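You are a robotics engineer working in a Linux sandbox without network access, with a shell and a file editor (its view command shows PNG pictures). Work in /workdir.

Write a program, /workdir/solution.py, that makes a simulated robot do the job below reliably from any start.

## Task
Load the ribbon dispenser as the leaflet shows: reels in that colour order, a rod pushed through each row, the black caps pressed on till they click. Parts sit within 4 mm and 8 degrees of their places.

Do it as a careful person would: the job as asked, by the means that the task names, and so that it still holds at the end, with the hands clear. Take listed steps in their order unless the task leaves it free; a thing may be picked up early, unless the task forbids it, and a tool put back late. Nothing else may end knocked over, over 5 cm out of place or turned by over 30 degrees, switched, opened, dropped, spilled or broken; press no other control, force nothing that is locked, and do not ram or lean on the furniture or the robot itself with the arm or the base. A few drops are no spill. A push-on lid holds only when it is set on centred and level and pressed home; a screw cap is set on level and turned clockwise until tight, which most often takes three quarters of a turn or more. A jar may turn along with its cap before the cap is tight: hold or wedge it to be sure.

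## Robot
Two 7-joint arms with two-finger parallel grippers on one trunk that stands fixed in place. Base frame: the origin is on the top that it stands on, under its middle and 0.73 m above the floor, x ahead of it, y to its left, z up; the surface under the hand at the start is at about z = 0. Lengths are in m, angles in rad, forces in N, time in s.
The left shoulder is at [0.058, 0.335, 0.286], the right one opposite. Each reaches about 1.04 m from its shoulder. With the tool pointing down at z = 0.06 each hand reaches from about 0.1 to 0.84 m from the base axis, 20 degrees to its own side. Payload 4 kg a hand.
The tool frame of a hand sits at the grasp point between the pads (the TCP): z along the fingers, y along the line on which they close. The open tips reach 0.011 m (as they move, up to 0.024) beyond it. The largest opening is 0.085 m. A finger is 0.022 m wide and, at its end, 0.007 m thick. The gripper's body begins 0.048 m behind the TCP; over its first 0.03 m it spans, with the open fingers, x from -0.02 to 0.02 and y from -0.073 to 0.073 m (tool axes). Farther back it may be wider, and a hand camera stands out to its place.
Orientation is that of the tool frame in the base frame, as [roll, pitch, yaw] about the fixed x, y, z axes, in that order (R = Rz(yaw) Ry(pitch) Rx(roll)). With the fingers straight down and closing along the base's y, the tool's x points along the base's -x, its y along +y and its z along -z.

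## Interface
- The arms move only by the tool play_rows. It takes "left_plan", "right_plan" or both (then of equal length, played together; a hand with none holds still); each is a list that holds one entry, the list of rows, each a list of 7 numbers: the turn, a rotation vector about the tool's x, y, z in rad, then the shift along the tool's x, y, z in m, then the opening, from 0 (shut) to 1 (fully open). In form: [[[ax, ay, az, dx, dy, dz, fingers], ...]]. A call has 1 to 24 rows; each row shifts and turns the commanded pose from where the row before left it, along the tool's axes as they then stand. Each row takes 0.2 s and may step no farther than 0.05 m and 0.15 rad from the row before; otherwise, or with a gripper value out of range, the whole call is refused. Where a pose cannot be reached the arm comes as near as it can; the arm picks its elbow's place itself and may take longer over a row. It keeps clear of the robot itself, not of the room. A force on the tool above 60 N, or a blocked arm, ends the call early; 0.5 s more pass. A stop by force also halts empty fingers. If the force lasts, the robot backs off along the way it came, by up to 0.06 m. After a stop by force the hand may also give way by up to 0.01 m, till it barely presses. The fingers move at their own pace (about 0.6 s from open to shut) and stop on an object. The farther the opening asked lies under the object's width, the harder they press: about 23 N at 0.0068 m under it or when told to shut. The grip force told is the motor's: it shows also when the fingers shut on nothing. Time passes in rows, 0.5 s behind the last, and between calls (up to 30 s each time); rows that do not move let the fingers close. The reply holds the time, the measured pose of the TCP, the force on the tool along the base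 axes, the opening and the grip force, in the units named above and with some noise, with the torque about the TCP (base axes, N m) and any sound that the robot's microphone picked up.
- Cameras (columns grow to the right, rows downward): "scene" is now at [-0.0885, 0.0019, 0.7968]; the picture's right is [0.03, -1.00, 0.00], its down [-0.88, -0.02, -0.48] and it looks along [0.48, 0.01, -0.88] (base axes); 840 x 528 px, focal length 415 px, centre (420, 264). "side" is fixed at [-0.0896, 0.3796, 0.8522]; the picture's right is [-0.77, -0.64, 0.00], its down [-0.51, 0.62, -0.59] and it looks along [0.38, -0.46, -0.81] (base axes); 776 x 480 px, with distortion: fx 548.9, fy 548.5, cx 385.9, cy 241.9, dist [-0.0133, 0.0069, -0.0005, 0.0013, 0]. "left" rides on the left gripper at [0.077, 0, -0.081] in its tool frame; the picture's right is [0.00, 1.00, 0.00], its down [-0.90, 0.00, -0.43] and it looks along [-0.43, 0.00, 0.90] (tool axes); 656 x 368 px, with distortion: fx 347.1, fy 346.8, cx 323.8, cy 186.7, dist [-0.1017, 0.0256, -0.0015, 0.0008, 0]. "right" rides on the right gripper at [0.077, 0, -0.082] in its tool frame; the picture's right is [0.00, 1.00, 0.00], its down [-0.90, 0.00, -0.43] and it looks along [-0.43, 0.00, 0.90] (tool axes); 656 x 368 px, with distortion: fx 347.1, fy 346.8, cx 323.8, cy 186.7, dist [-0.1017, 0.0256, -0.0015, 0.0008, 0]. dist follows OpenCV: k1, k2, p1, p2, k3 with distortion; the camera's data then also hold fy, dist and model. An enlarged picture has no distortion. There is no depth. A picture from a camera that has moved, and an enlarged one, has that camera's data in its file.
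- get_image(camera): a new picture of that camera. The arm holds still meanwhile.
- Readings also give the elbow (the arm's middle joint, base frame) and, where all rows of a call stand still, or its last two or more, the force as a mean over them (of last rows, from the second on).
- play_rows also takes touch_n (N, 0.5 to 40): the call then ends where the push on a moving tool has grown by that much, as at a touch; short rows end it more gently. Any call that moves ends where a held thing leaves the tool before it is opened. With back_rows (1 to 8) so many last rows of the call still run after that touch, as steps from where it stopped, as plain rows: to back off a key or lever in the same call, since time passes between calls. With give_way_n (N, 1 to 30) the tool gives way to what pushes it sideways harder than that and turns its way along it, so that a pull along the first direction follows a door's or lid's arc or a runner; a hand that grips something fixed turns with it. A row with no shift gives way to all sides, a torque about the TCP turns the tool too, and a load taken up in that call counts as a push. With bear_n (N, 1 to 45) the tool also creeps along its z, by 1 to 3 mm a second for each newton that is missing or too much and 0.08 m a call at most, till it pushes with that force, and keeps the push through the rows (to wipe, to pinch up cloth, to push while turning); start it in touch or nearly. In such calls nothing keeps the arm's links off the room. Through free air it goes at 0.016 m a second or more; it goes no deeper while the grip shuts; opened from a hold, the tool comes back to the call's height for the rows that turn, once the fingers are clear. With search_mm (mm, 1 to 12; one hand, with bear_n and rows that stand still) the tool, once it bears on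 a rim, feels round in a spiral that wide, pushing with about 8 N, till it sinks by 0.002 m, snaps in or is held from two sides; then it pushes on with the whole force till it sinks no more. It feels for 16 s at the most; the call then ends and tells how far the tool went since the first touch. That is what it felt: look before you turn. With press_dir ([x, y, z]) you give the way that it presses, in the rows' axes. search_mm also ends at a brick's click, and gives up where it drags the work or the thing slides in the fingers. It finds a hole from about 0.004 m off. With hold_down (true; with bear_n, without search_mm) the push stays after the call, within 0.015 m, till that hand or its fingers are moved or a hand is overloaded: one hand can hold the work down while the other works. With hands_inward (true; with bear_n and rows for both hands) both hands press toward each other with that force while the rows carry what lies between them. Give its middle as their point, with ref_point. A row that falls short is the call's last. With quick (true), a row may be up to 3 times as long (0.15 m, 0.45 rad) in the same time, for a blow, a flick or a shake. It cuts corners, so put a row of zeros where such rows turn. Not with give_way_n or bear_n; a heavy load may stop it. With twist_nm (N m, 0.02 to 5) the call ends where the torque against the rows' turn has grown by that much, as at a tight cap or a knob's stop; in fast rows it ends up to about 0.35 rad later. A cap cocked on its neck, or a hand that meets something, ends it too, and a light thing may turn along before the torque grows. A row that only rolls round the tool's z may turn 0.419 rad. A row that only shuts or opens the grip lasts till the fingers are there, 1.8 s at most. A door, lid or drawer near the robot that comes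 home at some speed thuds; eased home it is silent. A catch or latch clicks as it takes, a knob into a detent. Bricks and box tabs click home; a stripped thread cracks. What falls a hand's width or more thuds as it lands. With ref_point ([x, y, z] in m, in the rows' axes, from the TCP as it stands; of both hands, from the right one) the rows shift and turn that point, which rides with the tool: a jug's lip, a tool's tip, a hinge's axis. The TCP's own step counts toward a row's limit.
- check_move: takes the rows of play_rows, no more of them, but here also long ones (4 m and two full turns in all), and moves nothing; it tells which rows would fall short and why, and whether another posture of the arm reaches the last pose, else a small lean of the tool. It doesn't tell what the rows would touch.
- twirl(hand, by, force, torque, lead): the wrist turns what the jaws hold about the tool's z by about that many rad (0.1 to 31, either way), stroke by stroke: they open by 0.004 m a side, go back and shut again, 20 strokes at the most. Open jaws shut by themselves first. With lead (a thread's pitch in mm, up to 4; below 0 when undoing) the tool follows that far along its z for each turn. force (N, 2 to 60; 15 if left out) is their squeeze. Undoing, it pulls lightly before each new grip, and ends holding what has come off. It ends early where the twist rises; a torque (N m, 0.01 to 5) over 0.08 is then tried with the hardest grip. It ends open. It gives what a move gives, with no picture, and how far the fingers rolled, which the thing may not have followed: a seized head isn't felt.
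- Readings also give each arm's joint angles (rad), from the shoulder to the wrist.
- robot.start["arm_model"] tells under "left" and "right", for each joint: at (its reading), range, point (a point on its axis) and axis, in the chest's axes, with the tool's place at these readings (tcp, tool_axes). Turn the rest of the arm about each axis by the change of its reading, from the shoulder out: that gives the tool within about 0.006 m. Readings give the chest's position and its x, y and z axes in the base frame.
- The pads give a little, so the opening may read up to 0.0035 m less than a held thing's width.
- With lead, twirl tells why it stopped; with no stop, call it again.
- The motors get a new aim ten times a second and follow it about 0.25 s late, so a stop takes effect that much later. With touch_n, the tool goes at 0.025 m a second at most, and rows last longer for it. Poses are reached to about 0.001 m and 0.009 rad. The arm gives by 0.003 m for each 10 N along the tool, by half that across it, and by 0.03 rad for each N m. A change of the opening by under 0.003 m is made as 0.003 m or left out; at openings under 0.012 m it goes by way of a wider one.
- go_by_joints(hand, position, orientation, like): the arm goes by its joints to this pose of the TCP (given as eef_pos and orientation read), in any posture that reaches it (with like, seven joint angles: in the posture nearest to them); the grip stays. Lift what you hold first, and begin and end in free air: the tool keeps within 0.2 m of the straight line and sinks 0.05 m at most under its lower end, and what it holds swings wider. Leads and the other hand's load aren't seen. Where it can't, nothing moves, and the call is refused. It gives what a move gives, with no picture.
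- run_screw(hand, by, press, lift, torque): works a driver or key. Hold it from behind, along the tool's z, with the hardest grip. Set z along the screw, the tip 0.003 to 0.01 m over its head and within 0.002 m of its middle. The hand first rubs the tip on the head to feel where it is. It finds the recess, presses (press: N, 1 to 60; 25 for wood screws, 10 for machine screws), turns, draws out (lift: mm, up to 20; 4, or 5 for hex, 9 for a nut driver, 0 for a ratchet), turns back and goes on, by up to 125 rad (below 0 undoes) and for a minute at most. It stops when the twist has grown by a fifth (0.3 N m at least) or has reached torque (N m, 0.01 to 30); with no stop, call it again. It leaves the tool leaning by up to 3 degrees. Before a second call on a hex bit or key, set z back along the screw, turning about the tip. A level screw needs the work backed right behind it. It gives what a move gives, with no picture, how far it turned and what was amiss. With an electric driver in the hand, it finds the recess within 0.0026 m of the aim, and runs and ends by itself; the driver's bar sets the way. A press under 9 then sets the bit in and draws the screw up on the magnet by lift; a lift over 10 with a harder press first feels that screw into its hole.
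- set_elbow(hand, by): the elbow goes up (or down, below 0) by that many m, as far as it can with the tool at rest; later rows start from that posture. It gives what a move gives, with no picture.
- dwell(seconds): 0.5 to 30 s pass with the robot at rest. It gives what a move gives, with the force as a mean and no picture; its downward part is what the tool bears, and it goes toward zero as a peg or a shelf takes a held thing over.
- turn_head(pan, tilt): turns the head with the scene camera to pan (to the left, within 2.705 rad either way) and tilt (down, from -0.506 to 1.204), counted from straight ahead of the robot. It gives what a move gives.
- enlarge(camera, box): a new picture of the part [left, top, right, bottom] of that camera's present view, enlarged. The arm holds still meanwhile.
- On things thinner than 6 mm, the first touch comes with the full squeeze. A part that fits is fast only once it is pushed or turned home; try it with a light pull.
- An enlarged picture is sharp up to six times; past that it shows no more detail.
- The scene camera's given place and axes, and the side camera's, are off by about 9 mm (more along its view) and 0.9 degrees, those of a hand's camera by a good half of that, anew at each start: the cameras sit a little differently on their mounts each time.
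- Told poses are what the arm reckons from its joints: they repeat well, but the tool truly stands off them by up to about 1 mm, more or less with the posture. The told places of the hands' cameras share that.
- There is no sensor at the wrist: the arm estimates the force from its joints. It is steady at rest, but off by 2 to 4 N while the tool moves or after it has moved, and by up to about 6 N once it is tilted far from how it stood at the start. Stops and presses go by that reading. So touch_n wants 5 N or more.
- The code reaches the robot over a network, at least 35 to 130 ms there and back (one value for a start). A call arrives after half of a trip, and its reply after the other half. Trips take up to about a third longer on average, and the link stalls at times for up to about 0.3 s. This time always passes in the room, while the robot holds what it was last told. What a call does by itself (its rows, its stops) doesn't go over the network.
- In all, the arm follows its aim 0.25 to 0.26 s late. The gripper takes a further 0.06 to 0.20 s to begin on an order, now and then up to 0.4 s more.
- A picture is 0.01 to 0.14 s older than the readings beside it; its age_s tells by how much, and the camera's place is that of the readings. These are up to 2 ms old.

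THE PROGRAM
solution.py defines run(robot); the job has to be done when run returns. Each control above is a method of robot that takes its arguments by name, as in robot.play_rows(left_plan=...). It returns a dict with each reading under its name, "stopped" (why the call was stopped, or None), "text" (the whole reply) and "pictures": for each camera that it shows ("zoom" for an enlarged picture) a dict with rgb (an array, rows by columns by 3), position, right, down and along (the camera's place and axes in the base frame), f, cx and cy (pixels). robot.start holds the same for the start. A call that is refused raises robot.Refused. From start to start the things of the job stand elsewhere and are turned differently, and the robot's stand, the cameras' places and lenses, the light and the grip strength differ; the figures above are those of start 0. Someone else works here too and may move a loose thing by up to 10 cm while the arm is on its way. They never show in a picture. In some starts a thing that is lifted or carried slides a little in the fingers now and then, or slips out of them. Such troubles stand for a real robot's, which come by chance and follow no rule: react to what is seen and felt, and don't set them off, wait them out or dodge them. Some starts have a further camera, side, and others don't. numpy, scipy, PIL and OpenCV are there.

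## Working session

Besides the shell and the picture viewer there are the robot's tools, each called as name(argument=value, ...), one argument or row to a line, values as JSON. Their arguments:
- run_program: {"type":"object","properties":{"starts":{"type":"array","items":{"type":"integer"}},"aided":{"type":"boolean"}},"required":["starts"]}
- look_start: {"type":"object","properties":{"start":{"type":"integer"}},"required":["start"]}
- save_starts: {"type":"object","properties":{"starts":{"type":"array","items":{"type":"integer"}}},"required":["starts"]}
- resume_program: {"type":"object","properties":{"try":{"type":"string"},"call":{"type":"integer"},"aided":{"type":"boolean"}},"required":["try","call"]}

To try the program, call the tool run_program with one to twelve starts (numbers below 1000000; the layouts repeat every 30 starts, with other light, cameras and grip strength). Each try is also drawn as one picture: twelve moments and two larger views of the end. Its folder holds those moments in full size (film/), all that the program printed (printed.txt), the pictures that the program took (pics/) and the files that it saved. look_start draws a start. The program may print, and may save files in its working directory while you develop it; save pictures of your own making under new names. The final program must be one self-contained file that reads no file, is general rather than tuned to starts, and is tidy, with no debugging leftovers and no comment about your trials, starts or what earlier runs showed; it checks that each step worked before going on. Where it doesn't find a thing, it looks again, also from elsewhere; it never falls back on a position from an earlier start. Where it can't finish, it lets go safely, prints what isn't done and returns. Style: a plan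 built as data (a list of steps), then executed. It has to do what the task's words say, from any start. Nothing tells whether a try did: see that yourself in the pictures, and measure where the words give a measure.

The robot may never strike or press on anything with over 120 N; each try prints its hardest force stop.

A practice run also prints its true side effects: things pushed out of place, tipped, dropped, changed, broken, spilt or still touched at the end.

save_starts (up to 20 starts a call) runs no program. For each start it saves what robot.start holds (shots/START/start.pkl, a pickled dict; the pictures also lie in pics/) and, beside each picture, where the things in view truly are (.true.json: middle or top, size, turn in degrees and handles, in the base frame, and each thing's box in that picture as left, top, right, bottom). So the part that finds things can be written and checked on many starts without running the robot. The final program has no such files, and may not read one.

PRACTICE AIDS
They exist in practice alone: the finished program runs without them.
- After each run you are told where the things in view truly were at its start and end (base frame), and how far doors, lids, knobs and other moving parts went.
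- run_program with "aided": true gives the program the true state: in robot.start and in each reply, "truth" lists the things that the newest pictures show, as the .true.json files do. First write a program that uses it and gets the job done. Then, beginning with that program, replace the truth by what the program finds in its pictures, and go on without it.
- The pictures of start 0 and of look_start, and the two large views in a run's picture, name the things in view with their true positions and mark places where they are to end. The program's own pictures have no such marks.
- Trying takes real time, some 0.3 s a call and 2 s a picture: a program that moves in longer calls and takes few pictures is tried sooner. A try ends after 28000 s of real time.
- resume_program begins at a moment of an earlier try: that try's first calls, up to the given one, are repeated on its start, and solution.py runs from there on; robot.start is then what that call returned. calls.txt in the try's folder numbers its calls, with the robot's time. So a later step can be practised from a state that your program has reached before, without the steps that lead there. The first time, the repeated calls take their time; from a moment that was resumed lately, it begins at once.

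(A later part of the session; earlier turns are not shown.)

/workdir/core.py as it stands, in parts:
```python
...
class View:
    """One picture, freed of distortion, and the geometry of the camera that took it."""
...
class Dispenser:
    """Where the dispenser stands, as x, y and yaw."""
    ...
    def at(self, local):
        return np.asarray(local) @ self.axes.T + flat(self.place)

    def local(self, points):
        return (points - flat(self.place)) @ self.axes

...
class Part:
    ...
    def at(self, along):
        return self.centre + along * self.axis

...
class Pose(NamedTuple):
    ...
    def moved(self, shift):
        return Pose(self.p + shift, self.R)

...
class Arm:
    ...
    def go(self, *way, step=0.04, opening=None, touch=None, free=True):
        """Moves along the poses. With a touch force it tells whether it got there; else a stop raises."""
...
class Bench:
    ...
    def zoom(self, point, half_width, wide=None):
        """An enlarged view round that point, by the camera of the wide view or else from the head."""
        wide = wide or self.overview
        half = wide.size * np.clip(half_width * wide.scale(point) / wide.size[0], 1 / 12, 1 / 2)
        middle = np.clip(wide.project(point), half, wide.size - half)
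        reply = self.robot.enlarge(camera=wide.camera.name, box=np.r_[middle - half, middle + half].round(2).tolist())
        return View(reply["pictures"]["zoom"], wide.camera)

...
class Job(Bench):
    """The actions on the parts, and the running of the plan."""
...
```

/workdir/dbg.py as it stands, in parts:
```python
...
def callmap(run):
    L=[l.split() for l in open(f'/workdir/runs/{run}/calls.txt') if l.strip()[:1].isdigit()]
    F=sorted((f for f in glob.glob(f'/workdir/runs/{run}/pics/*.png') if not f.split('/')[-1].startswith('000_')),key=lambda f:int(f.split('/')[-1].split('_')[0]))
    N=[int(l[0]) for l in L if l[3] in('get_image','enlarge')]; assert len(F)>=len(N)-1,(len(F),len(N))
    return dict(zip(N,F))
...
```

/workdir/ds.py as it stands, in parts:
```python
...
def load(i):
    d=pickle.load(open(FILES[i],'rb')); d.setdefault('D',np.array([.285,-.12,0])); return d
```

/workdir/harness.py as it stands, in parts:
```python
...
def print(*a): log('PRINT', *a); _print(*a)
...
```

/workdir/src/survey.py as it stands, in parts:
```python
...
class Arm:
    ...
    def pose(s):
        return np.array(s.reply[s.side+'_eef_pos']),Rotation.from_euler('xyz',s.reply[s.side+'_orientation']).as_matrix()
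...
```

```bash
cd /workdir && cat parts/c_dispenser.py parts/d_parts.py
```

```text
# ---------------------------------------------------------------- the dispenser

BOARD_Z, WALL_Z, AXLE_Z = 0.012, 0.060, 0.042
ROW_X, PITCH, WALL_IN, WALL_OUT = 0.040, 0.0318, 0.063, 0.073
WALLS = [box((-0.07, 0.07), (s * WALL_IN, s * WALL_OUT), (BOARD_Z, WALL_Z)) for s in (1, -1)]
RAILS = [box((s * a, s * b), (-WALL_IN, WALL_IN), (BOARD_Z, 0.0284))
         for s in (1, -1) for a, b in ((0.0102, 0.0187), (0.062, 0.0706))]
DIVIDERS = [box((s * 0.0187, s * 0.0615), (k * PITCH - 0.0053, k * PITCH + 0.0053), (BOARD_Z, 0.0336))
            for s in (1, -1) for k in (-1, 0, 1)]
SOLIDS = np.array(WALLS + RAILS + DIVIDERS)
BOARD = box((-0.145, 0.125), (-0.35, 0.35), (-1, BOARD_Z))
# The board holds reels, caps, rods and the dispenser between pairs of wooden rails.
# Each line has the pairs' middles in x, the rails' distances from those, their spans in y and their top.
CRADLES = [box((x + s * near, x + s * far), span, (BOARD_Z, top)) for middles, (near, far), spans, top in (
    ((-0.0435, 0.0515), (0.019, 0.027), [(0.143, 0.333)], 0.0215),
    ((-0.113,), (0.0075, 0.0115), [(0.115, 0.133), (0.169, 0.187)], 0.0155),
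    ((-0.0825, -0.124), (0.0045, 0.0085), [(-0.156, -0.146), (-0.25, -0.24)], 0.027),
    ((0,), (0.053, 0.079), [(0.055, 0.082), (-0.082, -0.055)], 0.022))
    for x, s, span in product(middles, (1, -1), spans)]
ON_BOARD = np.array([*SOLIDS, *CRADLES])
HAND_MOUNT, HEAD_MOUNT = (0.004, 0.008), (0.006, 0.01)  # how far a camera may be shifted and turned
EDGE_SPAN = 0.0025  # neighbouring edges lie farther apart than twice this


def top_edges(boxes, along_x, along_y):
    """Points on the upper edges of boxes, each with its edge's direction, clockwise from above."""
    return [(np.where(way, low + t * (high - low), [*corner[:2], high[2]]), sense * way)
            for low, high in boxes for way, count, senses in ((X, along_x, (-1, 1)), (Y, along_y, (1, -1)))
            for corner, sense in zip((low, high), senses) for t in (np.arange(count) + 1) / (count + 1)]


EDGE_POINTS, EDGE_WAYS = map(np.array, zip(*top_edges(WALLS, 18, 3), *top_edges(RAILS, 0, 14),
                                           *top_edges(DIVIDERS, 5, 0)))


class Dispenser:
    """Where the dispenser stands, as x, y and yaw."""

    def __init__(self, place):
        self.place = np.array(place, float)

    @property
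    def axes(self):
        return turn(self.place[2] * Z)

    def at(self, local):
        return np.asarray(local) @ self.axes.T + flat(self.place)

    def local(self, points):
        return (points - flat(self.place)) @ self.axes

    @property
    def way(self):
        """The direction in which the rods go in."""
        return self.axes[:, 1]

    def distance(self, points):
        return box_distance(self.local(points), np.array([*ON_BOARD, BOARD]))

    def free_round(self, points):
        """How far the points keep from the dispenser and the cradles, and to one side of the board's edges."""
        local = self.local(points)
        beyond = box_distance(local - 0.5 * Z, BOARD[None])
        return min(box_distance(local, ON_BOARD).min(), max(beyond.min(), -beyond.max()))

    def hides(self, points):
        """Which of the points lie on the axle of a row, past its first wall."""
        x, y, z = np.moveaxis(self.local(points), -1, 0)
        return (np.hypot(abs(x) - ROW_X, z - AXLE_Z) < 0.006) & (y > -WALL_OUT + 0.003) & (y < WALL_OUT + 0.025)

    def edges_in(self, view, span):
        """The model's edge points that the view should show, with the edges found near them."""
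        points = self.at(EDGE_POINTS)
        uv = view.project(points)
        normal = unit(view.project(self.at(EDGE_POINTS + 1e-4 * EDGE_WAYS)) - uv)[:, ::-1] * [1, -1]
        shown = view.inside(uv, 5) & ~hidden(EDGE_POINTS, self.local(view.eye), SOLIDS)
        index = np.flatnonzero(shown)
        uv, normal, scale = uv[index], normal[index], view.scale(points.mean(0))
        if span > EDGE_SPAN:
            shifts = plane_grid(0 * Z, X, Y, span, span, span / 15).reshape(-1, 1, 3)
            uv = view.best_outline(view.project(points[index] + shifts), normal, span * scale)
        offset, found = view.nearest_edges(uv, normal, max(2, min(span, EDGE_SPAN) * scale))
        return index[found], (uv + offset[:, None] * normal)[found], normal[found], len(index)

    def adjust(self, views, edges, place_sigma, mount_sigma, outlier):
        """Moves the place, and the mount of the views' camera, onto the edges. Tells what is left over."""
        camera = views[0].camera
        sigma = np.r_[place_sigma, place_sigma, 5 * place_sigma, np.repeat(mount_sigma, 3)]
        first, step = np.r_[self.place, camera.mount], np.zeros(9)
        prior = np.r_[0, 0, 0, camera.mount] / (sigma + 1e-12) * (sigma > 0)

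        def misses(x):
            self.place, camera.mount = np.split(first + x * sigma, [3])
            return np.concatenate([((v.project(self.at(EDGE_POINTS[i])) - uv) * n).sum(1) / v.scale(flat(self.place))
                                   for v, (i, uv, n, _) in zip(views, edges)])

        miss = misses(step)
        slope = np.array([(misses(1e-3 * e) - miss) / 1e-3 for e in np.eye(9)]).T
        for _ in range(8):
            weight = 1 / (1 + ((miss + slope @ step) / outlier) ** 2) / 0.0004 ** 2
            step = -np.linalg.solve(slope.T @ (slope * weight[:, None]) + np.eye(9), slope.T @ (weight * miss) + prior)
        return abs(misses(step))

    def fit(self, views, spans, place_sigma, mount_sigma=(0, 0)):
        """Fits to the edges found within ever smaller spans. Tells what share of them agree."""
        for span in spans:
            edges = [self.edges_in(view, span) for view in views]
            miss = self.adjust(views, edges, place_sigma, mount_sigma, span / 4)
        return np.sum(miss < 0.0006) / max(40, sum(shown for *_, shown in edges))

    def fit_with_hand_camera(self, views):
        """Like fit. Each of the arm's poses is a little off, so each view's edges are picked by a fit of its own."""
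        self.fit(views, (0.024, 0.012, 0.012, 0.006, 0.006), 0.02, HAND_MOUNT)
        for _ in range(2):
            edges = []
            for view in views:
                alone = Dispenser(self.place)
                alone.fit([view], (0.004, 0.002, 0.002, 0.001), 0.003)
                edges.append(alone.edges_in(view, 0.001))
            miss = self.adjust(views, edges, 0.02, HAND_MOUNT, 0.002)
        return np.sum(miss < 0.001) / max(40, sum(shown for *_, shown in edges))

    def grey(self, views):
        """The colour in which these views show the grey tops of the walls."""
        points = self.at([[x, y, WALL_Z] for x in np.linspace(-0.06, 0.06, 13) for y in (-0.068, 0.068)])
        values = [sample(v.rgb, uv)[v.inside(uv)] for v in views for uv in [v.project(points)]]
        return np.median(np.concatenate(values), 0) + 1


def dispenser_guesses(view):
    """Places where the view shows two pale bars as long and as far apart as the walls."""
    pale, cell, found = np.log(blur(view.rgb.min(2), 0.7) + 10), 0.002, []
    for yaw in np.radians(np.arange(-45, 46, 3)):
        grid = plane_grid(np.array([0.38, 0, WALL_Z]), heading(yaw), heading(yaw + np.pi / 2), 0.45, 0.6, cell)
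        top = sample(pale, view.project(grid))
        ridge = np.tanh(top - np.maximum(np.roll(top, 9, 1), np.roll(top, -9, 1)))
        beyond = cv2.blur(ridge, (3, 9))
        bar = cv2.blur(ridge, (3, 69)) - 0.1 * (np.roll(beyond, 41, 0) + np.roll(beyond, -41, 0))
        score = np.minimum(np.roll(bar, 34, 1), np.roll(bar, -34, 1))
        found += [(value, *grid[row, column, :2], yaw) for value, row, column in peaks(score, 3, 25)]
    guesses = []
    for _, *place in sorted(found, reverse=True):
        if all(norm(np.subtract(place, other)[:2]) > 0.05 for other in guesses):
            guesses.append(place)
    return guesses[:3]


# ---------------------------------------------------------------- reels, rods and caps

@dataclass(frozen=True)
class Kind:
    """A sort of part, turned about its axis. The axis points to a rod's tip and out of a cap's bore."""
    name: str
    hand: str
    bodies: tuple  # cylinders: radius, from, to, and the count of points on each side line
    width: float  # where it is gripped
    opening: float  # of the fingers, to go round it
    depth: float  # of its axis beyond the TCP
    grips: tuple  # places along the axis to grip it by, the best first
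    spots: int  # how many spots of its colour are tried in a picture
    bevels: tuple = (0, 0)  # of its ends
    rings: tuple = ()  # circles on its ends: radius and place along the axis
    bands: tuple = ()  # circles round its flank, likewise

    @property
    def reach(self):
        return max(np.hypot(radius, end) for radius, *ends, _ in self.bodies for end in ends)


ROD_TIP, ROD_NECK, ROD_END, CAP_END, RIBBON_RADIUS = 0.0915, -0.0675, -0.0915, 0.009, 0.023
REEL = Kind("reel", "left", ((0.024, -0.010, 0.010, 3),), 0.048, 0.066, 0.013, (0, 0.005, -0.005), 4,
            rings=tuple(product((0.0065, 0.012, 0.017), (0.010, -0.010))), bands=((0.024, 0.0085), (0.024, -0.0085)))
ROD = Kind("rod", "right", ((0.004, ROD_NECK, ROD_TIP, 16), (0.010, ROD_END, ROD_NECK, 5)),
           0.008, 0.020, 0.019, (-0.0085, -0.025, -0.045, 0.010), 12, bevels=(0.001, 0.001))
CAP = Kind("cap", "left", ((0.0099, -CAP_END, CAP_END, 7),), 0.0195, 0.034, 0.020, (-0.005, 0, 0.005), 16,
           bevels=(0.0015, 0.0005), rings=((0.0042, CAP_END),))
LYING_Z = 0.028
SURE, UNSEEN = 0.4, 0.55  # the score of a match that is trusted, and of a piece of shaft that can't be seen
ROUGH = ((0.003, 40), (0.0015, 12), (0.0007, 3))
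EXACT = ((0.003, 120), (0.0015, 60), (0.0008, 30), (0.0004, 8), (0.0002, 2))


class Outline:
    """The edges of a kind of part as one view would show them, for many poses at once."""

    def __init__(self, kind, colour, view, point, hider=None):
        self.view, self.scale, self.layers = view, view.scale(point), {}
        self.hider = hider if kind is ROD else None
        self.image = np.dstack([view.crisp_edges(point, 4 if kind is CAP else 0), view.likeness(colour, point)])
        self.colour_weight = 0.15 if kind is CAP else 0.3
        rows = []  # place along the axis, radius, angle from the eye, length, body, facing, on the flank, side line

        def circle(radius, along, body, facing, on_flank, count):
            rows.extend((along, radius, angle, 2 * np.pi * radius / count, body, facing, on_flank, 0)
                        for angle in round_of(count))

        for body, (radius, start, end, count) in enumerate(kind.bodies):
            piece = (end - start - sum(kind.bevels)) / count
            rows += [(start + kind.bevels[0] + piece * (k + 0.5), min(radius, RIBBON_RADIUS), side * np.pi / 2,
                      piece, body, 0, 0, 1) for k in range(count) for side in (1, -1)]
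            for along, facing, bevel in zip((start, end), (-1, 1), kind.bevels):
                circle(radius - bevel, along, body, facing, 1, 22 if radius > 0.005 else 6)
        for radius, along in kind.rings:
            circle(radius, along, 0, np.sign(along), 0, 10)
        for radius, along in kind.bands:
            circle(radius, along, 0, 0, 1, 22)
        self.along, self.radius, angle, self.length, body, self.facing, on_flank, side = np.float32(rows).T
        self.on_flank, self.side, self.cos = on_flank > 0, side > 0, np.cos(angle)
        self.middle = np.float32([(start + end) / 2 for _, start, end, _ in kind.bodies])[body.astype(int)]
        self.bodies = np.float32(body[:, None] == range(len(kind.bodies)))
        self.girth = np.float32([np.pi * radius + 2 * (end - start) for radius, start, end, _ in kind.bodies])
        self.points = np.column_stack([self.along, self.radius * self.cos, self.radius * np.sin(angle)])
        self.ways = np.column_stack([side, -np.sin(angle) * (1 - side), self.cos * (1 - side)])

    def trace(self, states):
        """Pixel places, outward normals and bodies' middles; weights as an edge and as a bound."""
        centre = np.float32((states[:, :3] - self.view.eye) @ self.view.axes)
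        axis = np.float32(states[:, 3:] @ self.view.axes)
        eye_along = -(centre * axis).sum(1, keepdims=True)
        to_eye = -centre - eye_along * axis
        axes = np.stack([axis, unit(to_eye), np.cross(axis, unit(to_eye))], 1)
        points, ways = centre[:, None] + self.points @ axes, self.ways @ axes
        middle = centre[:, None] + self.middle[:, None] * axis[:, None]
        xy, middle = (p[..., :2] / np.maximum(p[..., 2:], 0.005) for p in (points, middle))
        normal = (ways[..., :2] - xy * ways[..., 2:])[..., ::-1] * np.float32([1, -1])
        stretch = norm(normal) + 1e-6
        normal *= (np.sign((normal * (xy - middle)).sum(-1)) / stretch)[..., None]
        face = (eye_along - self.along) * self.facing / norm(centre)[:, None]
        flank = self.on_flank & (self.cos * norm(to_eye)[:, None] > self.radius)
        edge = np.where(flank | self.side, 1, np.clip(4 * face, 0, 1) * np.where(self.on_flank, 1, 0.7))
        bound = self.on_flank & (self.facing != 0) & ((face > 0) != flank) | self.side
        uv, middle = (p * self.view.focal + np.float32(self.view.centre) for p in (xy, middle))
        weight = self.length * np.minimum(stretch, 1) * self.view.inside(uv, 4)
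        return uv, normal, middle, edge * weight, bound * weight

    def score(self, states, coarseness):
        """From about 0 to 1, how well the picture bears out each pose by its edges and its colour."""
        width = max(0.8, 0.6 * max(coarseness, 0.0004) * self.scale)
        if coarseness not in self.layers:
            layer = blur(self.image, width)
            layer[..., :2] *= 2.5 * width
            layer[..., :2] /= np.maximum(1, norm(layer[..., :2]))[..., None]
            self.layers[coarseness] = layer
        uv, normal, middle, edge, bound = self.trace(states)
        gap = (1.5 * width + 0.0005 * self.scale) * normal
        on, inner, outer, core = (sample(self.layers[coarseness], places) for places in
                                  (uv, uv - gap, uv + gap, (uv + middle) / 2))
        x, y = np.moveaxis(normal, -1, 0)
        aligned = np.maximum(on[..., 0] * (x * x - y * y) + on[..., 1] * 2 * x * y, 0)
        coloured = ((inner + core) / 2 - outer)[..., 2]
        if self.hider:
            unseen = self.hider(states[:, None, :3] + self.along[:, None] * states[:, None, 3:]) & (self.radius < 0.005)
            aligned[unseen] = coloured[unseen] = UNSEEN
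        edges = (aligned * edge) @ self.bodies / (edge @ self.bodies + 0.4 * self.girth)
        colour = (coloured * bound) @ self.bodies / (bound @ self.bodies + 0.1 * self.girth)
        by_body = 1.3 * (1 - self.colour_weight) * edges + self.colour_weight * colour
        return (by_body.mean(1) + by_body.min(1)) / 2


def round_of(count):
    return (np.arange(count) + 0.5) * 2 * np.pi / count


def with_unit_axes(states):
    return np.column_stack([states[:, :3], unit(states[:, 3:])])


def lying(states):
    """The poses, kept to the heights at which a part can lie."""
    return np.column_stack([states[:, :2], np.clip(states[:, 2], 0.008, 0.07), unit(states[:, 3:])])


@dataclass(eq=False)
class Part:
    """One reel, rod or cap, and where it was last seen."""
    kind: Kind
    colour: str
    centre: np.ndarray = None
    axis: np.ndarray = None
    score: float = 0.0

    def __str__(self):
        return f"{self.colour} {self.kind.name}"

    def at(self, along):
        return self.centre + along * self.axis

    def distance(self, points):
        along = (points - self.centre) @ self.axis
        across = norm(points - self.centre - along[..., None] * self.axis)
        outs = [np.stack([across - radius, np.maximum(start - along, along - end)], -1)
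                for radius, start, end, _ in self.kind.bodies]
        return np.min([norm(np.maximum(out, 0)) + np.minimum(out.max(-1), 0) for out in outs], 0)

    def points(self):
        """Points all over its surface."""
        local = [(along, radius * np.cos(angle), radius * np.sin(angle))
                 for radius, start, end, count in self.kind.bodies
                 for along in np.linspace(start, end, count) for angle in round_of(12)]
        return self.centre + np.array(local) @ frame(self.axis, RANDOM.normal(size=3)).T

    def match(self, views, states, tidy=with_unit_axes, levels=EXACT, hider=None):
        """The part as these views show it, sought from those poses."""
        outlines = [Outline(self.kind, self.colour, view, states[:, :3].mean(0), hider) for view in views]
        seen = self.best_match(outlines, states, tidy, levels)
        if self.kind is CAP and sum(seen.bore_evidence(view) for view in views) < 0:
            seen.axis = -seen.axis
        return seen

    def best_match(self, outlines, states, tidy, levels):
        state, score = climb(lambda states, coarseness: np.mean([o.score(states, coarseness) for o in outlines], 0),
                             tidy(states), np.repeat([1, 1.3 / self.kind.reach], 3), levels, tidy)
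        return Part(self.kind, self.colour, state[:3], state[3:], score)

    def bore_evidence(self, view):
        """Above zero where the view shows a cap's dark bore on its axis' end, or a blank face on the other."""
        facing = unit(view.eye - self.centre) @ self.axis
        face, across = self.at(np.copysign(CAP_END, facing)), frame(self.axis, view.eye - self.centre)[:, 1:]
        ring = np.array([heading(angle)[:2] for angle in round_of(16)]) @ across.T
        bore, rim = (np.median(sample(view.rgb.mean(2), view.project(face + radius * ring))) + 3
                     for radius in (0.002, 0.0072))
        return facing * abs(facing) * np.clip(np.log(rim / bore) - 0.2, -0.25, 0.25)

    def has_its_colour(self, views):
        """Whether, in these views, no other ribbon's colour suits a reel better than its own."""
        points = self.centre + 0.8 * (self.points() - self.centre)

        def share(colour):
            return sum(sample(view.likeness(colour, self.centre), view.project(points)).sum() for view in views)

        return self.kind is not REEL or max(RIBBONS, key=share) == self.colour

    def sightings(self, view, odds, hider):
        """Matches at the likeliest spots of one view, weighed by the odds that it lies there."""
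        outline, found = Outline(self.kind, self.colour, view, view.on_level(view.size / 2, LYING_Z), hider), []
        size, likeness = self.kind.bodies[-1][0] * outline.scale / 2, np.maximum(outline.image[..., 2], 0)
        spots = [(value * odds(spot, view) ** 3, *spot)
                 for value, row, column in peaks(blur(likeness, size) - blur(likeness, 3 * size), 50, int(3 * size))
                 for spot in [view.on_level(np.array([column, row]), LYING_Z)] if value > 0.08]
        for value, *spot in sorted(spots, reverse=True)[:self.kind.spots]:
            if value > 0:
                states = poses_near(np.array(spot), 0.008, count=2500)
                if self.kind is ROD:
                    states[:, 3:] = unit(flat(states[:, 3:])) + 0.04 * Z
                    states[:, :3] -= (ROD_NECK + ROD_END) / 2 * states[:, 3:]
                seen = self.best_match([outline], states, lying, ROUGH)
                centre = view.on_level(view.project(seen.centre), LYING_Z)
                found.append(replace(seen, centre=centre, score=seen.score * odds(centre, view)))
        return found


def poses_near(centre, spread, axis=None, wobble=0.0, count=3000):
    """Random poses round a place, turned any way unless an axis is given."""
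    axes = RANDOM.normal(size=(count, 3))
    return np.column_stack([centre + spread * RANDOM.normal(size=(count, 3)),
                            axes if axis is None else axis + wobble * axes])
```

```bash
cd /workdir && cat harness.py mk.py ed.py rep.py dbg.py mkres.py t34.py; ls; ls -d */ | tail -30
```

```text
# ======== development harness ========
import pickle, time as _time, traceback
np.set_printoptions(precision=1, suppress=True, linewidth=200)
LOG = open('log.txt', 'w'); RECORDS = []; _print = print
CONFIG = __CONFIG__
def log(*a): LOG.write(' '.join(map(str, a)) + '\n'); LOG.flush()
def print(*a): log('PRINT', *a); _print(*a)
class Spy:
    def __init__(s, robot): s.r = robot; s.start = robot.start; s.Refused = robot.Refused; s.n = 0; s.t = 0; s.truth = []; s.drop = None
    def __getattr__(s, name):
        def call(**kw):
            s.n += 1
            r = getattr(s.r, name)(**kw); s.t = r.get('time', s.t)
            for k, p in (r.get('pictures') or {}).items(): p['n'] = (s.n, k); p['truth'] = r.get('truth', [])
            s.text = r.get('text')
            if r.get('heard') or (r.get('stopped') and 'touch_n' not in kw): log('   call', s.n, 'heard', r.get('heard'), 'stopped', r.get('stopped'))
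            return r
        return call
_vinit = View.__init__
def _init(s, picture, camera): _vinit(s, picture, camera); s.n = picture.get('n'); s.truth = picture.get('truth', [])
View.__init__ = _init
def true_error(seen, views):
    key = {'rod': 'rod', 'cap': 'cap', 'reel': seen.colour + ' ribbon'}[seen.kind.name]
    T = [t for v in views for t in v.truth if key in t['name']]
    if not T: return None, ''
    t = min(T, key=lambda t: norm(seen.centre - t['centre']))
    return t, 'err %s true yaw %s tilt %s' % ((seen.centre - t['centre']) * 1000, t.get('yaw'), t.get('tilt'))
_match = Part.match
def match(s, views, states, *a, **kw):
    import sys
    seen = _match(s, views, states, *a, **kw); t, e = true_error(seen, views); who = sys._getframe(1).f_code.co_name
    if who == 'match' and sys._getframe(2).f_code.co_name == 'closest_match': who = 'inspect'
    if who == 'match': SCORES.append(round(float(seen.score), 2))
    else: log('   %s %s %s score %.2f at %s axis %s %s' % (who, [v.n[0] for v in views], seen, seen.score, seen.centre * 1000, np.round(seen.axis, 2).tolist(), e))
    RECORDS.append(dict(who=who, kind=s.kind.name, colour=s.colour, views=[(v.n, v.camera.mount.copy(), v.camera.grey.copy()) for v in views], seen=(seen.centre, seen.axis, seen.score), truth=t, guess=states.mean(0), poses={k: tuple(a.pose) for k, a in JOB.arms.items()}, place=JOB.dispenser.place.copy()))
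    return seen
Part.match = match
SCORES = []; _done = Job.shows_done
def shows_done(s, view, step):
    SCORES.clear(); r = _done(s, view, step); log('   shows_done', view.n[0], view.camera.name, step.part, r, *SCORES); return r
Job.shows_done = shows_done
_fit = Dispenser.fit
def fit(s, views, *a):
    r = _fit(s, views, *a)
    if a[1] == 0.003: return r
    pass; T = [t for v in views for t in v.truth if 'dispenser' in t['name']]
    log('   fit', [v.n[0] for v in views], views[0].camera.name, '%.2f' % r, s.place * 1000, T and (T[0]['centre'], T[0]['yaw']) or ''); return r
Dispenser.fit = fit
_arrived = Arm.arrived
def arrived(s, reply, goal, free):
    try: return _arrived(s, reply, goal, free)
    except Trouble as t:
        log('   TROUBLE call', SPY.n, t, 'goal', goal.p * 1000, 'off', (s.pose.p - goal.p) * 1000, 'joints', np.round(reply[s.side + '_joint angles'], 2).tolist(), [v for k, v in reply.items() if 'out of reach' in k], 'F', s.force); raise
Arm.arrived = arrived
_str = Arm.straighten
def straighten(s):
    if STEP: log('   STRAIGHTEN call', SPY.n + 1, s.side, np.round(s.joints, 2).tolist())
    _str(s)
Arm.straighten = straighten
_mind = Arm.mind_elbow
def mind(s):
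    n, e = SPY.n, s.elbow; _mind(s)
    if SPY.n > n or abs(e[1]) > 0.5: log('   ELBOW call', SPY.n, s.side, e * 1000, s.elbow * 1000)
Arm.mind_elbow = mind
_feel = Arm.feel
def feel(s, goal, *a):
    n = SPY.n; r = _feel(s, goal, *a); log('   feel', s.side, n + 1, 'calls', SPY.n - n, r, (s.pose.p - goal.p) * 1000, 'F', s.force, 'w %.1f' % (s.width * 1000)); return r
Arm.feel = feel
_sight = Bench.sightings
def sightings(s, part, views):
    r = _sight(s, part, views); log('   sightings', [v.n[0] for v in views], part, *['%.2f%s' % (x.score, np.round(x.centre * 1000).astype(int)) for x in r[:4]]); return r
Bench.sightings = sightings
_perform = Job.perform
def perform(s, step):
    global STEP
    STEP = step; log('STEP', step, 'try', step.tries + 1, 'call', SPY.n, 't', SPY.t, 'real %.0f cpu %.0f' % (_time.time() - T0, _time.process_time())); _perform(s, step)
Job.perform = perform
_best = Job.best_grasp
def best(s, arm, step):
    p, o = _best(s, arm, step); log('   GRASP', step.part, 'axis', np.round(step.part.axis @ p.R, 1).tolist(), 'tilt %.2f room %.1f' % (p.tilt, 1000 * s.room(arm, p, o, step.part))); return p, o
Job.best_grasp = best
_both = Job.move_both
def both(s, goals, step):
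    r = _both(s, goals, step); L, R = s.arms['left'], s.arms['right']; log('   squeeze', r, L.clicked, L.force[1], R.force[1], 'y %.1f %.1f' % (L.pose.p[1] * 1000, R.pose.p[1] * 1000)); return r
Job.move_both = both
_travel = Bench.travel
def travel(s, arm, goal, opening=None):
    key = '%s %s' % (STEP.part.colour, STEP.row) if STEP else None
    if arm.part and key in DROPS:
        share, spin = DROPS.pop(key); mid = arm.aim.raised(0.11).toward(goal.raised(0.11), share); mid = mid.turned(np.array(spin, float), mid.p)
        arm.go(arm.aim.raised(0.11), mid); log('   DROP', key)
        SPY.play_rows(**{arm.side + '_plan': [[[0] * 6 + [(arm.hold.width + 0.012) / 0.085]]]}); arm.grip(0)
    _travel(s, arm, goal, opening)
Bench.travel = travel
_jinit = Job.__init__
def jinit(s, robot):
    global JOB
    JOB = s; _jinit(s, robot)
Job.__init__ = jinit
_give = Job.give_up
def give_up(s):
    log(traceback.format_exc()[-700:]); _give(s)
Job.give_up = give_up
_run = run
def run(robot):
    global SPY, T0, STEP, DROPS
    SPY = Spy(robot); T0 = _time.time(); STEP = None
    DROPS = dict(CONFIG.get('drops', {}))
    if CONFIG.get('random'):
        g = np.random.default_rng(int(abs(robot.start['left_eef_pos'][0] * 1e4 + robot.start['pictures']['scene']['rgb'].sum() % 1000)))
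        keys = [c + ' far' for c in ('yellow', 'orange', 'red', 'pink')] + [c + ' near' for c in ('purple', 'blue', 'teal', 'green')]
        n = CONFIG['random']
        for k in [*g.choice(keys, n[0], False), *g.choice(['wood far', 'wood near'], n[1], False), *g.choice(['black far', 'black near'], n[2], False)]:
            DROPS[str(k)] = (g.uniform(0.1, 1), g.normal(size=3) * CONFIG.get('spin', 0.15))
        log('DROPS', DROPS)
    try: _run(SPY)
    except Exception: print(traceback.format_exc()[-900:])
    log('END calls', SPY.n, 't', SPY.t, 'real %.0f' % (_time.time() - T0))
    pickle.dump(RECORDS, open('records.pkl', 'wb'))
import glob,sys
def source():
    return ''.join(open(f).read() for f in sorted(glob.glob('/workdir/parts/*.py')))
if __name__=='__main__':
    open('/workdir/core.py','w').write(source())
    if len(sys.argv)>1:
        open('/workdir/solution.py','w').write(source()+('' if sys.argv[1]=='final' else open('/workdir/harness.py').read().replace('__CONFIG__',sys.argv[1])))
def edit(p,*pairs):
    p='/workdir/'+p; s=open(p).read()
    for a,b in pairs:
        assert s.count(a)==1,(p,a,s.count(a))
        s=s.replace(a,b)
    open(p,'w').write(s)
def between(p,a,b,new):
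    p='/workdir/'+p; s=open(p).read(); assert s.count(a)==1,(a,s.count(a)); i=s.index(a); j=s.index(b,i+1) if b else len(s)
    open(p,'w').write(s[:i]+new+s[j:])
# one compact line per try from the harness log
import sys,re,glob,numpy as np
for f in sorted(sum((glob.glob(f'/workdir/runs/{a}*/log.txt') for a in sys.argv[1:]),[])):
    L=open(f).read().split('\n'); out=[f.split('/')[-2]]
    def sc(pat): 
        v=[float(m.group(1)) for l in L for m in [re.search(pat+r'.*?score (\d\.\d+)',l)] if m]; return '%d-%d'%(min(v)*100,max(v)*100) if v else '-'
    out+=['insp']+[sc(r'inspect .*? %s '%k) for k in('reel','rod','cap')]+['hold']+[sc(r'check_hold .*? %s '%k) for k in('reel','rod','cap')]
    d={k:[float(l.split()[-2]) for l in L if 'shows_done' in l and f' {k} ' in l] for k in('reel','rod','cap')}
    out+=['done']+['%d'%(100*min(v)) if v else '-' for v in d.values()]+['F%d'%sum('shows_done' in l and 'False' in l for l in L)]
    out+=['feelF%d'%sum('   feel' in l and 'False' in l for l in L),'fit',*['%d'%(100*float(re.search(r' (\d\.\d\d) ',l).group(1))) for l in L if '   fit ' in l][:4]]
    out+=['snap',*[l.split()[3] for a,l in zip(L,L[1:]) if 'heard snap' in a and 'squeeze' in l],L[-2].replace('END ','')]
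    print(*out)
    for l in L:
        if 'TROUBLE' in l and 'slipped' not in l or 'STRAIGHTEN' in l or 'stopped' in l and 'stopped None' not in l: print('    ',l.strip()[:210])
from core import *
from tools_m import mont
def draw(part,view,size=260,like=False,pad=1.5):
    o=Outline(part.kind,part.colour,view,part.centre); uv,n,m,sh,bo=o.trace(np.r_[part.centre,part.axis][None])
    c=view.project(part.centre); r=part.kind.reach*view.scale(part.centre)*(pad if part.kind.name!='rod' else 1.1); k=size/2/r
    M=np.array([[k,0,size/2-k*c[0]],[0,k,size/2-k*c[1]]])
    src=np.dstack([norm(o.image[...,:2])*400]*2+[o.image[...,2]*255]) if like else 255*(view.rgb/255)**.75
    im=np.ascontiguousarray(np.clip(cv2.warpAffine(np.float32(src),M,(size,size),flags=cv2.INTER_CUBIC),0,255).astype(np.uint8))
    for p,s,b in zip(uv[0],sh[0],bo[0]):
        if s: cv2.circle(im,tuple(int(x*16) for x in M@[*p,1]),16,(0,255,0) if b else (255,255,0),-1,cv2.LINE_AA,4)
    return im
import json,pickle,glob
from PIL import Image
from functools import lru_cache
@lru_cache(None)
def callmap(run):
    L=[l.split() for l in open(f'/workdir/runs/{run}/calls.txt') if l.strip()[:1].isdigit()]
    F=sorted((f for f in glob.glob(f'/workdir/runs/{run}/pics/*.png') if not f.split('/')[-1].startswith('000_')),key=lambda f:int(f.split('/')[-1].split('_')[0]))
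    N=[int(l[0]) for l in L if l[3] in('get_image','enlarge')]; assert len(F)>=len(N)-1,(len(F),len(N))
    return dict(zip(N,F))
def pic(run,n):
    f=callmap(run)[n]; d=json.load(open(f[:-3]+'json')); d['rgb']=np.array(Image.open(f).convert('RGB')); return d
KINDS=dict(reel=REEL,rod=ROD,cap=CAP)
def recs(run): return pickle.load(open(f'/workdir/runs/{run}/records.pkl','rb'))
def views_of(run,r): return [View(pic(run,n[0]),Camera(n[1],m,g)) for n,m,g in r['views']]
def seen_of(r): return Part(KINDS[r['kind']],r['colour'],*r['seen'])
np.set_printoptions(precision=1,suppress=True,linewidth=200)
# solution.py = harness version + a run() that picks the job up in mid-try:  mkres.py RUN 'setup code'
import sys,os; from dbg import *
run,setup=sys.argv[1:3]; R_=recs(run); cams={}
for r in R_:
    for n,m,g in r['views']: cams.setdefault('scene' if n[1]=='zoom' and r['kind']!='cap' else n[1],(m.tolist(),np.array(g).tolist()))
os.system("python3 mk.py '{}'")
s=open('solution.py').read().replace('_run = run\n','''def _run(robot):
    job=Job(robot); cams=%r
    for k,c in dict(scene=job.scene,left=job.arms['left'].camera,right=job.arms['right'].camera).items():
        if k in cams: c.mount,c.grey=map(np.array,cams[k])
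    job.dispenser=Dispenser(%r); job.turn_head(0,1.1); job.leaflet=Leaflet(job.overview)
    plan=job.plan=make_plan('yellow orange red pink purple blue teal green'.split()); job.parts=[s.part for s in plan]; L,R=job.arms.values()
%s
'''%(cams,R_[-1]['place'].tolist(),''.join('    '+l+'\n' for l in setup.split('\n'))))
open('solution.py','w').write(s)
from dbg import *
import sys
rows=[]
for d in sorted(glob.glob('runs/0[34][0-9]_*')):
    run=d[5:]
    try:
        M=callmap(run); N=sorted(M)
        if 'scene' not in M[N[0]] or 'zoom' not in M[N[1]]: continue
    except Exception: continue
    if run.split('start')[1] in [r[0] for r in rows]: continue
    cam=Camera('scene'); ov=View(pic(run,N[0]),cam); G=dispenser_guesses(ov); out=[run.split('start')[1]]
    for g,n in zip(G,N[1:3] if run.endswith('21034') else N[1:2]):
        cam.mount=np.zeros(6); v=View(pic(run,n),cam); D=Dispenser(g); a=D.fit([v],(0.012,0.008,0.004,0.002,0.001),0.02)
        b=D.fit([v],(0.004,0.003,0.002,0.001,0.001),0.02,HEAD_MOUNT)
        cam.mount=np.zeros(6); D=Dispenser(g); c=D.fit([v],(0.012,0.008,0.004,0.003,0.002,0.001),0.02,HEAD_MOUNT)
        out.append('%d/%d/%d'%(100*a,100*b,100*c))
    rows.append(out); print(*out,end=' | ',flush=True)
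cal.pkl
cal0.npy
capset.py
capz.py
collect2.py
core.py
dbg.py
ds.py
e1.py
e10.py
e2.py
e3.py
e4.py
e5.py
e6.py
e7.py
e8.py
e9.py
ed.py
exp_tail.py
final_v1.py
fit0.py
harness.py
lib0.py
lint.py
mk.py
mkres.py
mock.py
model.txt
o1.txt
o2.txt
parts
parts_bak_0645
pics
rep.py
runs
shots
solution.py
src
start0
t1.py
t10.py
t11.py
t12.py
t13.py
t14.py
t2.py
t20.py
t21.py
t22.py
t23.py
t24.py
t25.py
t26.py
t27.py
t28.py
t29.py
t3.py
t30.py
t31.py
t32.py
t33.py
t34.py
t4.py
t5.py
t6.py
t7.py
t8.py
t9.py
tools_m.py
v
v.png
parts/
parts_bak_0645/
pics/
runs/
shots/
src/
start0/
v/
```

```bash
cd /workdir && cp -r parts parts_bak_v1 && ls runs/042_start21166 && cat runs/042_start21166/printed.txt && sed -n 205,275p runs/042_start21166/calls.txt | cut -c1-220
```

```text
calls.txt
film
film.png
pics
printed.txt
solution.py
wood rod of the near row: the wood rod is nowhere to be seen
blue reel of the near row: no longer seen in its place
blue reel of the near row: the blue reel won't go into its pocket
purple reel of the near row: no longer seen in its place
wood rod of the far row: no longer seen in its place
purple reel of the near row: the purple reel needs a better grip
Once more: the left arm was stopped: stopped in row 10 (left hand): the force on the tool passed its limit at 68 N (the readings are from after the stop); the commanded pose is now the measured one
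Once more: the left arm fell short of its aim
Stopped: the left arm fell short of its aim
Not done: purple reel of the near row, blue reel of the near row, wood rod of the far row, wood rod of the near row, black cap of the far row, black cap of the near row
205 336.0 s get_image
206 340.1 s play_rows
207 340.9 s play_rows
208 342.8 s play_rows
209 343.8 s play_rows
210 344.7 s play_rows
211 344.8 s enlarge
212 347.8 s play_rows
213 347.8 s get_image
214 347.9 s enlarge
215 349.3 s play_rows
216 353.6 s play_rows
217 354.6 s play_rows
218 355.9 s play_rows
219 358.4 s play_rows
220 360.6 s play_rows
221 365.2 s play_rows
222 366.6 s play_rows
223 366.6 s enlarge
224 369.8 s play_rows
225 369.8 s get_image
226 372.8 s play_rows
227 374.6 s play_rows
228 374.6 s get_image
229 379.1 s play_rows
230 379.8 s play_rows
231 381.5 s play_rows
232 382.7 s play_rows
233 383.6 s play_rows
234 383.7 s enlarge
235 386.7 s play_rows
236 386.8 s get_image
237 386.8 s enlarge
238 388.4 s play_rows
239 389.9 s play_rows
240 390.7 s play_rows
241 391.9 s play_rows
242 392.7 s play_rows
243 394.7 s play_rows
244 395.5 s play_rows
245 397.8 s play_rows
246 398.7 s play_rows
247 400.2 s play_rows
248 400.9 s play_rows
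249 402.1 s play_rows
250 404.2 s play_rows
251 404.3 s get_image
252 404.4 s enlarge
253 406.4 s play_rows
254 407.9 s play_rows
255 408.7 s play_rows
256 409.9 s play_rows
257 410.9 s play_rows
258 410.9 s get_image
259 410.9 s enlarge
260 412.5 s play_rows
261 416.7 s play_rows
262 417.6 s play_rows
263 418.9 s play_rows
264 421.5 s play_rows
265 423.7 s play_rows
266 425.5 s play_rows
267 426.3 s play_rows
268 428.5 s play_rows
269 429.2 s play_rows
270 430.4 s play_rows
271 431.8 s play_rows
272 431.8 s enlarge
273 435.2 s play_rows
274 435.2 s get_image
275 438.2 s play_rows
```

```bash
cd /workdir && python3 mk.py && cat core.py > solution.py && cat >> solution.py <<'EOF'

np.set_printoptions(precision=1, suppress=True, linewidth=200)
def run(robot):
    job = Job(robot); R = job.arms['right']; R.opening = 0
    def truth(r, keys=('rod', 'disp', 'purple', 'blue', 'teal', 'green')):
        for t in r.get('truth', []):
            if any(k in t['name'] for k in keys) and t['centre'][2] > 0: print('   ', t['name'], np.array(t['centre']) * 1000, t.get('yaw'), t.get('tilt'))
    r = robot.get_image(camera='scene'); truth(r)
    D = [t for t in r['truth'] if 'dispenser' in t['name']][0]
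    job.dispenser = Dispenser([*D['centre'][:2], np.radians(D['yaw'])]); job.overview = View(r['pictures']['scene'], job.scene)
    print('pose', job.dispenser.local(R.pose.p) * 1000, np.round(R.pose.R, 3).tolist(), R.width)
    way = R.pose.R[:, 0]; way = job.dispenser.way * np.sign(job.dispenser.way @ way); print(way)
    job.zoom(job.dispenser.at([-0.04, -0.05, 0.042]), 0.09)
    for k in range(12):
        done = R.go(R.aim.moved(0.006 * way), step=0.003, touch=10)
        print(k, done, job.dispenser.local(R.pose.p) * 1000, R.force, '%.1f' % (R.width * 1000))
        r = robot.get_image(camera='right'); truth(r, ('rod', 'purple', 'blue'))
        if not done: job.zoom(job.dispenser.at([-0.04, -0.05, 0.042]), 0.09)
EOF
```

```text
(no output)
```

resume_program(
  try="042_start21166",
  call=238,
  aided=true,
)

```text
start 21166: the program ran to its end; ended at 401 s after 26 calls; force stops 0; side effects: rb rod1 is still touched; picture: runs/043_start21166/film.png
truly, at the start (base frame, m): green ribbon reel middle [0.242, 0.296, 0.036], turned 0.0 degrees; teal ribbon reel middle [0.337, 0.14, 0.036], turned 0.0 degrees; blue ribbon reel middle [0.242, 0.192, 0.036], turned 0.0 degrees; purple ribbon reel middle [0.337, 0.244, 0.036], turned 0.0 degrees; wooden rod middle [0.203, -0.238, 0.027], turned -157.0 degrees; pink ribbon reel middle [0.242, 0.244, 0.036], turned 0.0 degrees; red ribbon reel middle [0.337, 0.296, 0.036], turned 0.0 degrees; orange ribbon reel middle [0.242, 0.14, 0.036], turned 0.0 degrees; yellow ribbon reel middle [0.337, 0.192, 0.036], turned 0.0 degrees; wooden rod middle [0.161, -0.238, 0.027], turned -157.0 degrees; black end cap middle [0.172, 0.104, 0.022], turned 0.0 degrees; black end cap middle [0.172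, 0.159, 0.022], turned 0.0 degrees; ribbon leaflet middle [0.551, -0.022, 0.133], turned -91.0 degrees; ribbon dispenser middle [0.285, -0.02, 0.036], turned -90.0 degrees; ribbon work board middle [0.275, -0.02, 0.013], turned -90.0 degrees
truly, at the end (base frame, m): green ribbon reel middle [0.245, 0.028, 0.042], turned -179.0 degrees; teal ribbon reel middle [0.246, -0.003, 0.042], turned 0.0 degrees; blue ribbon reel middle [0.244, -0.035, 0.042], turned 180.0 degrees; purple ribbon reel middle [0.245, -0.067, 0.042], turned 0.0 degrees; wooden rod middle [0.325, -0.025, 0.042], turned -179.0 degrees; pink ribbon reel middle [0.324, 0.029, 0.042], turned -180.0 degrees; red ribbon reel middle [0.325, -0.003, 0.042], turned 0.0 degrees; orange ribbon reel middle [0.326, -0.036, 0.042], turned 0.0 degrees; yellow ribbon reel middle [0.326, -0.067, 0.042], turned 0.0 degrees; wooden rod middle [0.316, -0.195, 0.047], turned -177.0 degrees; black end cap middle [0.172, 0.104, 0.022], turned 0.0 degrees; black end cap middle [0.172, 0.159, 0.022], turned 0.0 degrees; ribbon dispenser middle [0.285, -0.02, 0.036], turned -90.0 degrees; ribbon work board middle [0.275, -0.02, 0.013], turned -90.0 degrees; ribbon leaflet middle [0.551, -0.022, 0.133], turned -91.0 degrees
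.6 -26.   65.5] [-0.1 -0.1  0. ] 7.6
    blue ribbon reel [244. -35.  42.] 180.0 90
    purple ribbon reel [245. -67.  42.] 0.0 90
    wooden rod [325. -25.  41.] 180.0 90
    wooden rod [ 257. -195.   47.] -178.0 89
2 True [183.8 -20.5  65.1] [-1.  -0.6 -0.3] 7.6
    blue ribbon reel [244. -35.  42.] 180.0 90
    purple ribbon reel [245. -67.  42.] 0.0 90
    wooden rod [325. -25.  41.] 180.0 90
    wooden rod [ 263. -196.   47.] -178.0 89
3 True [183.4 -14.   65.3] [-0.1  0.6 -0.8] 7.6
    blue ribbon reel [244. -35.  42.] 180.0 90
    purple ribbon reel [245. -67.  42.] 0.0 90
    wooden rod [325. -25.  41.] 180.0 90
    wooden rod [ 269. -195.   47.] -178.0 89
4 True [183.8  -8.3  65.3] [-1.1 -0.8 -0.3] 7.6
    blue ribbon reel [244. -35.  42.] 180.0 90
    purple ribbon reel [245. -67.  42.] 0.0 90
    wooden rod [325. -25.  41.] 180.0 90
    wooden rod [ 275. -195.   47.] -178.0 89
5 True [183.5  -2.1  64.9] [-0.8 -0.8 -0.7] 7.6
    blue ribbon reel [244. -35.  42.] 180.0 90
    purple ribbon reel [245. -67.  42.] 0.0 90
    wooden rod [325. -25.  41.] 180.0 90
    wooden rod [ 281. -195.   47.] -178.0 89
6 True [183.5   3.4  64.8] [-2.2  0.4  0.2] 7.6
    blue ribbon reel [244. -35.  42.] 180.0 90
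    purple ribbon reel [245. -67.  42.] 0.0 90
    wooden rod [325. -25.  41.] 180.0 90
    wooden rod [ 287. -195.   47.] -178.0 89
7 True [183.8   9.7  65.1] [-1.3  0.4 -0.9] 7.6
    blue ribbon reel [244. -35.  42.] 180.0 90
    purple ribbon reel [245. -67.  42.] 0.0 90
    wooden rod [325. -25.  41.] 180.0 90
    wooden rod [ 293. -196.   47.] -178.0 89
8 True [183.6  16.   65. ] [-0.6 -0.5 -1.1] 7.6
    blue ribbon reel [244. -35.  42.] 180.0 90
    purple ribbon reel [245. -67.  42.] 0.0 90
    wooden rod [325. -25.  41.] 180.0 90
    wooden rod [ 299. -195.   47.] -178.0 89
9 True [183.4  21.6  64.9] [-0.5 -0.6 -0.7] 7.6
    blue ribbon reel [244. -35.  42.] 180.0 90
    purple ribbon reel [245. -67.  42.] 0.0 90
    wooden rod [325. -25.  41.] 180.0 90
    wooden rod [ 305. -195.   47.] -178.0 89
10 True [183.4  27.3  64.6] [-0.1  0.1 -0.3] 7.6
    blue ribbon reel [244. -35.  42.] 180.0 90
    purple ribbon reel [245. -67.  42.] 0.0 90
    wooden rod [325. -25.  41.] 180.0 90
    wooden rod [ 311. -195.   47.] -178.0 89
11 True [183.4  32.6  65.1] [-3.3 -1.1 -0.2] 7.6
    blue ribbon reel [244. -35.  42.] 180.0 90
    purple ribbon reel [245. -67.  42.] 0.0 90
    wooden rod [325. -25.  42.] -179.0 90
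    wooden rod [ 316. -195.   47.] -177.0 89
```

```bash
cd /workdir && head -45 runs/042_start21166/calls.txt | tr '\n' ';' | cut -c1-1500; echo; cat tools_m.py; python3 - <<'EOF'
from dbg import *
M=callmap('042_start21166')
for n in (213,214,234,236,237,251,252,258,259,272): print(n,M[n])
print(json.load(open(M[236][:-3]+'json')))
EOF
```

```text
1 4.7 s play_rows;2 9.5 s go_by_joints;3 10.6 s play_rows;4 24.0 s go_by_joints;5 25.1 s turn_head;6 25.1 s get_image;7 25.7 s enlarge;8 25.8 s enlarge;9 29.4 s play_rows;10 29.4 s get_image;11 32.1 s play_rows;12 32.2 s get_image;13 35.1 s play_rows;14 35.9 s play_rows;15 35.9 s get_image;16 37.9 s play_rows;17 37.9 s get_image;18 39.1 s play_rows;19 39.1 s get_image;20 41.2 s play_rows;21 44.4 s play_rows;22 46.1 s play_rows;23 49.8 s play_rows;24 50.5 s play_rows;25 50.6 s get_image;26 53.3 s play_rows;27 53.3 s get_image;28 56.3 s play_rows;29 57.0 s play_rows;30 57.1 s get_image;31 59.0 s play_rows;32 59.1 s get_image;33 60.2 s play_rows;34 60.3 s get_image;35 62.3 s play_rows;36 65.5 s play_rows;37 67.2 s play_rows;38 67.5 s enlarge;39 67.6 s enlarge;40 67.6 s enlarge;41 83.2 s play_rows;42 84.9 s play_rows;43 84.9 s get_image;44 87.9 s play_rows;45 89.7 s play_rows;

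from PIL import Image
import sys
def mont(files, cols, out, scale=1.0, crop=None):
    ims=[Image.open(f).convert('RGB') if isinstance(f,str) else Image.fromarray(f) for f in files]
    if crop: ims=[i.crop(crop) for i in ims]
    ims=[i.resize((int(i.width*scale),int(i.height*scale)),Image.LANCZOS) for i in ims]
    w=max(i.width for i in ims);h=max(i.height for i in ims)
    rows=(len(ims)+cols-1)//cols
    M=Image.new('RGB',(w*cols,h*rows))
    for k,i in enumerate(ims): M.paste(i,((k%cols)*w,(k//cols)*h))
    M.save(out)
213 /workdir/runs/042_start21166/pics/245_right.png
214 /workdir/runs/042_start21166/pics/246_zoom.png
234 /workdir/runs/042_start21166/pics/268_zoom.png
236 /workdir/runs/042_start21166/pics/270_right.png
237 /workdir/runs/042_start21166/pics/271_zoom.png
251 /workdir/runs/042_start21166/pics/286_right.png
252 /workdir/runs/042_start21166/pics/287_zoom.png
258 /workdir/runs/042_start21166/pics/294_right.png
259 /workdir/runs/042_start21166/pics/295_zoom.png
272 /workdir/runs/042_start21166/pics/308_zoom.png
{'position': [0.2539, -0.1286, 0.1414], 'right': [0.9973, -0.002, -0.0742], 'down': [0.0303, -0.9012, 0.4323], 'along': [-0.0677, -0.4334, -0.8987], 'f': 347.1, 'cx': 323.8, 'cy': 186.7, 'fy': 346.8, 'dist': [-0.1017, 0.0256, -0.0015, 0.0008, 0], 'model': 'radial', 'age_s': 0.034}
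```

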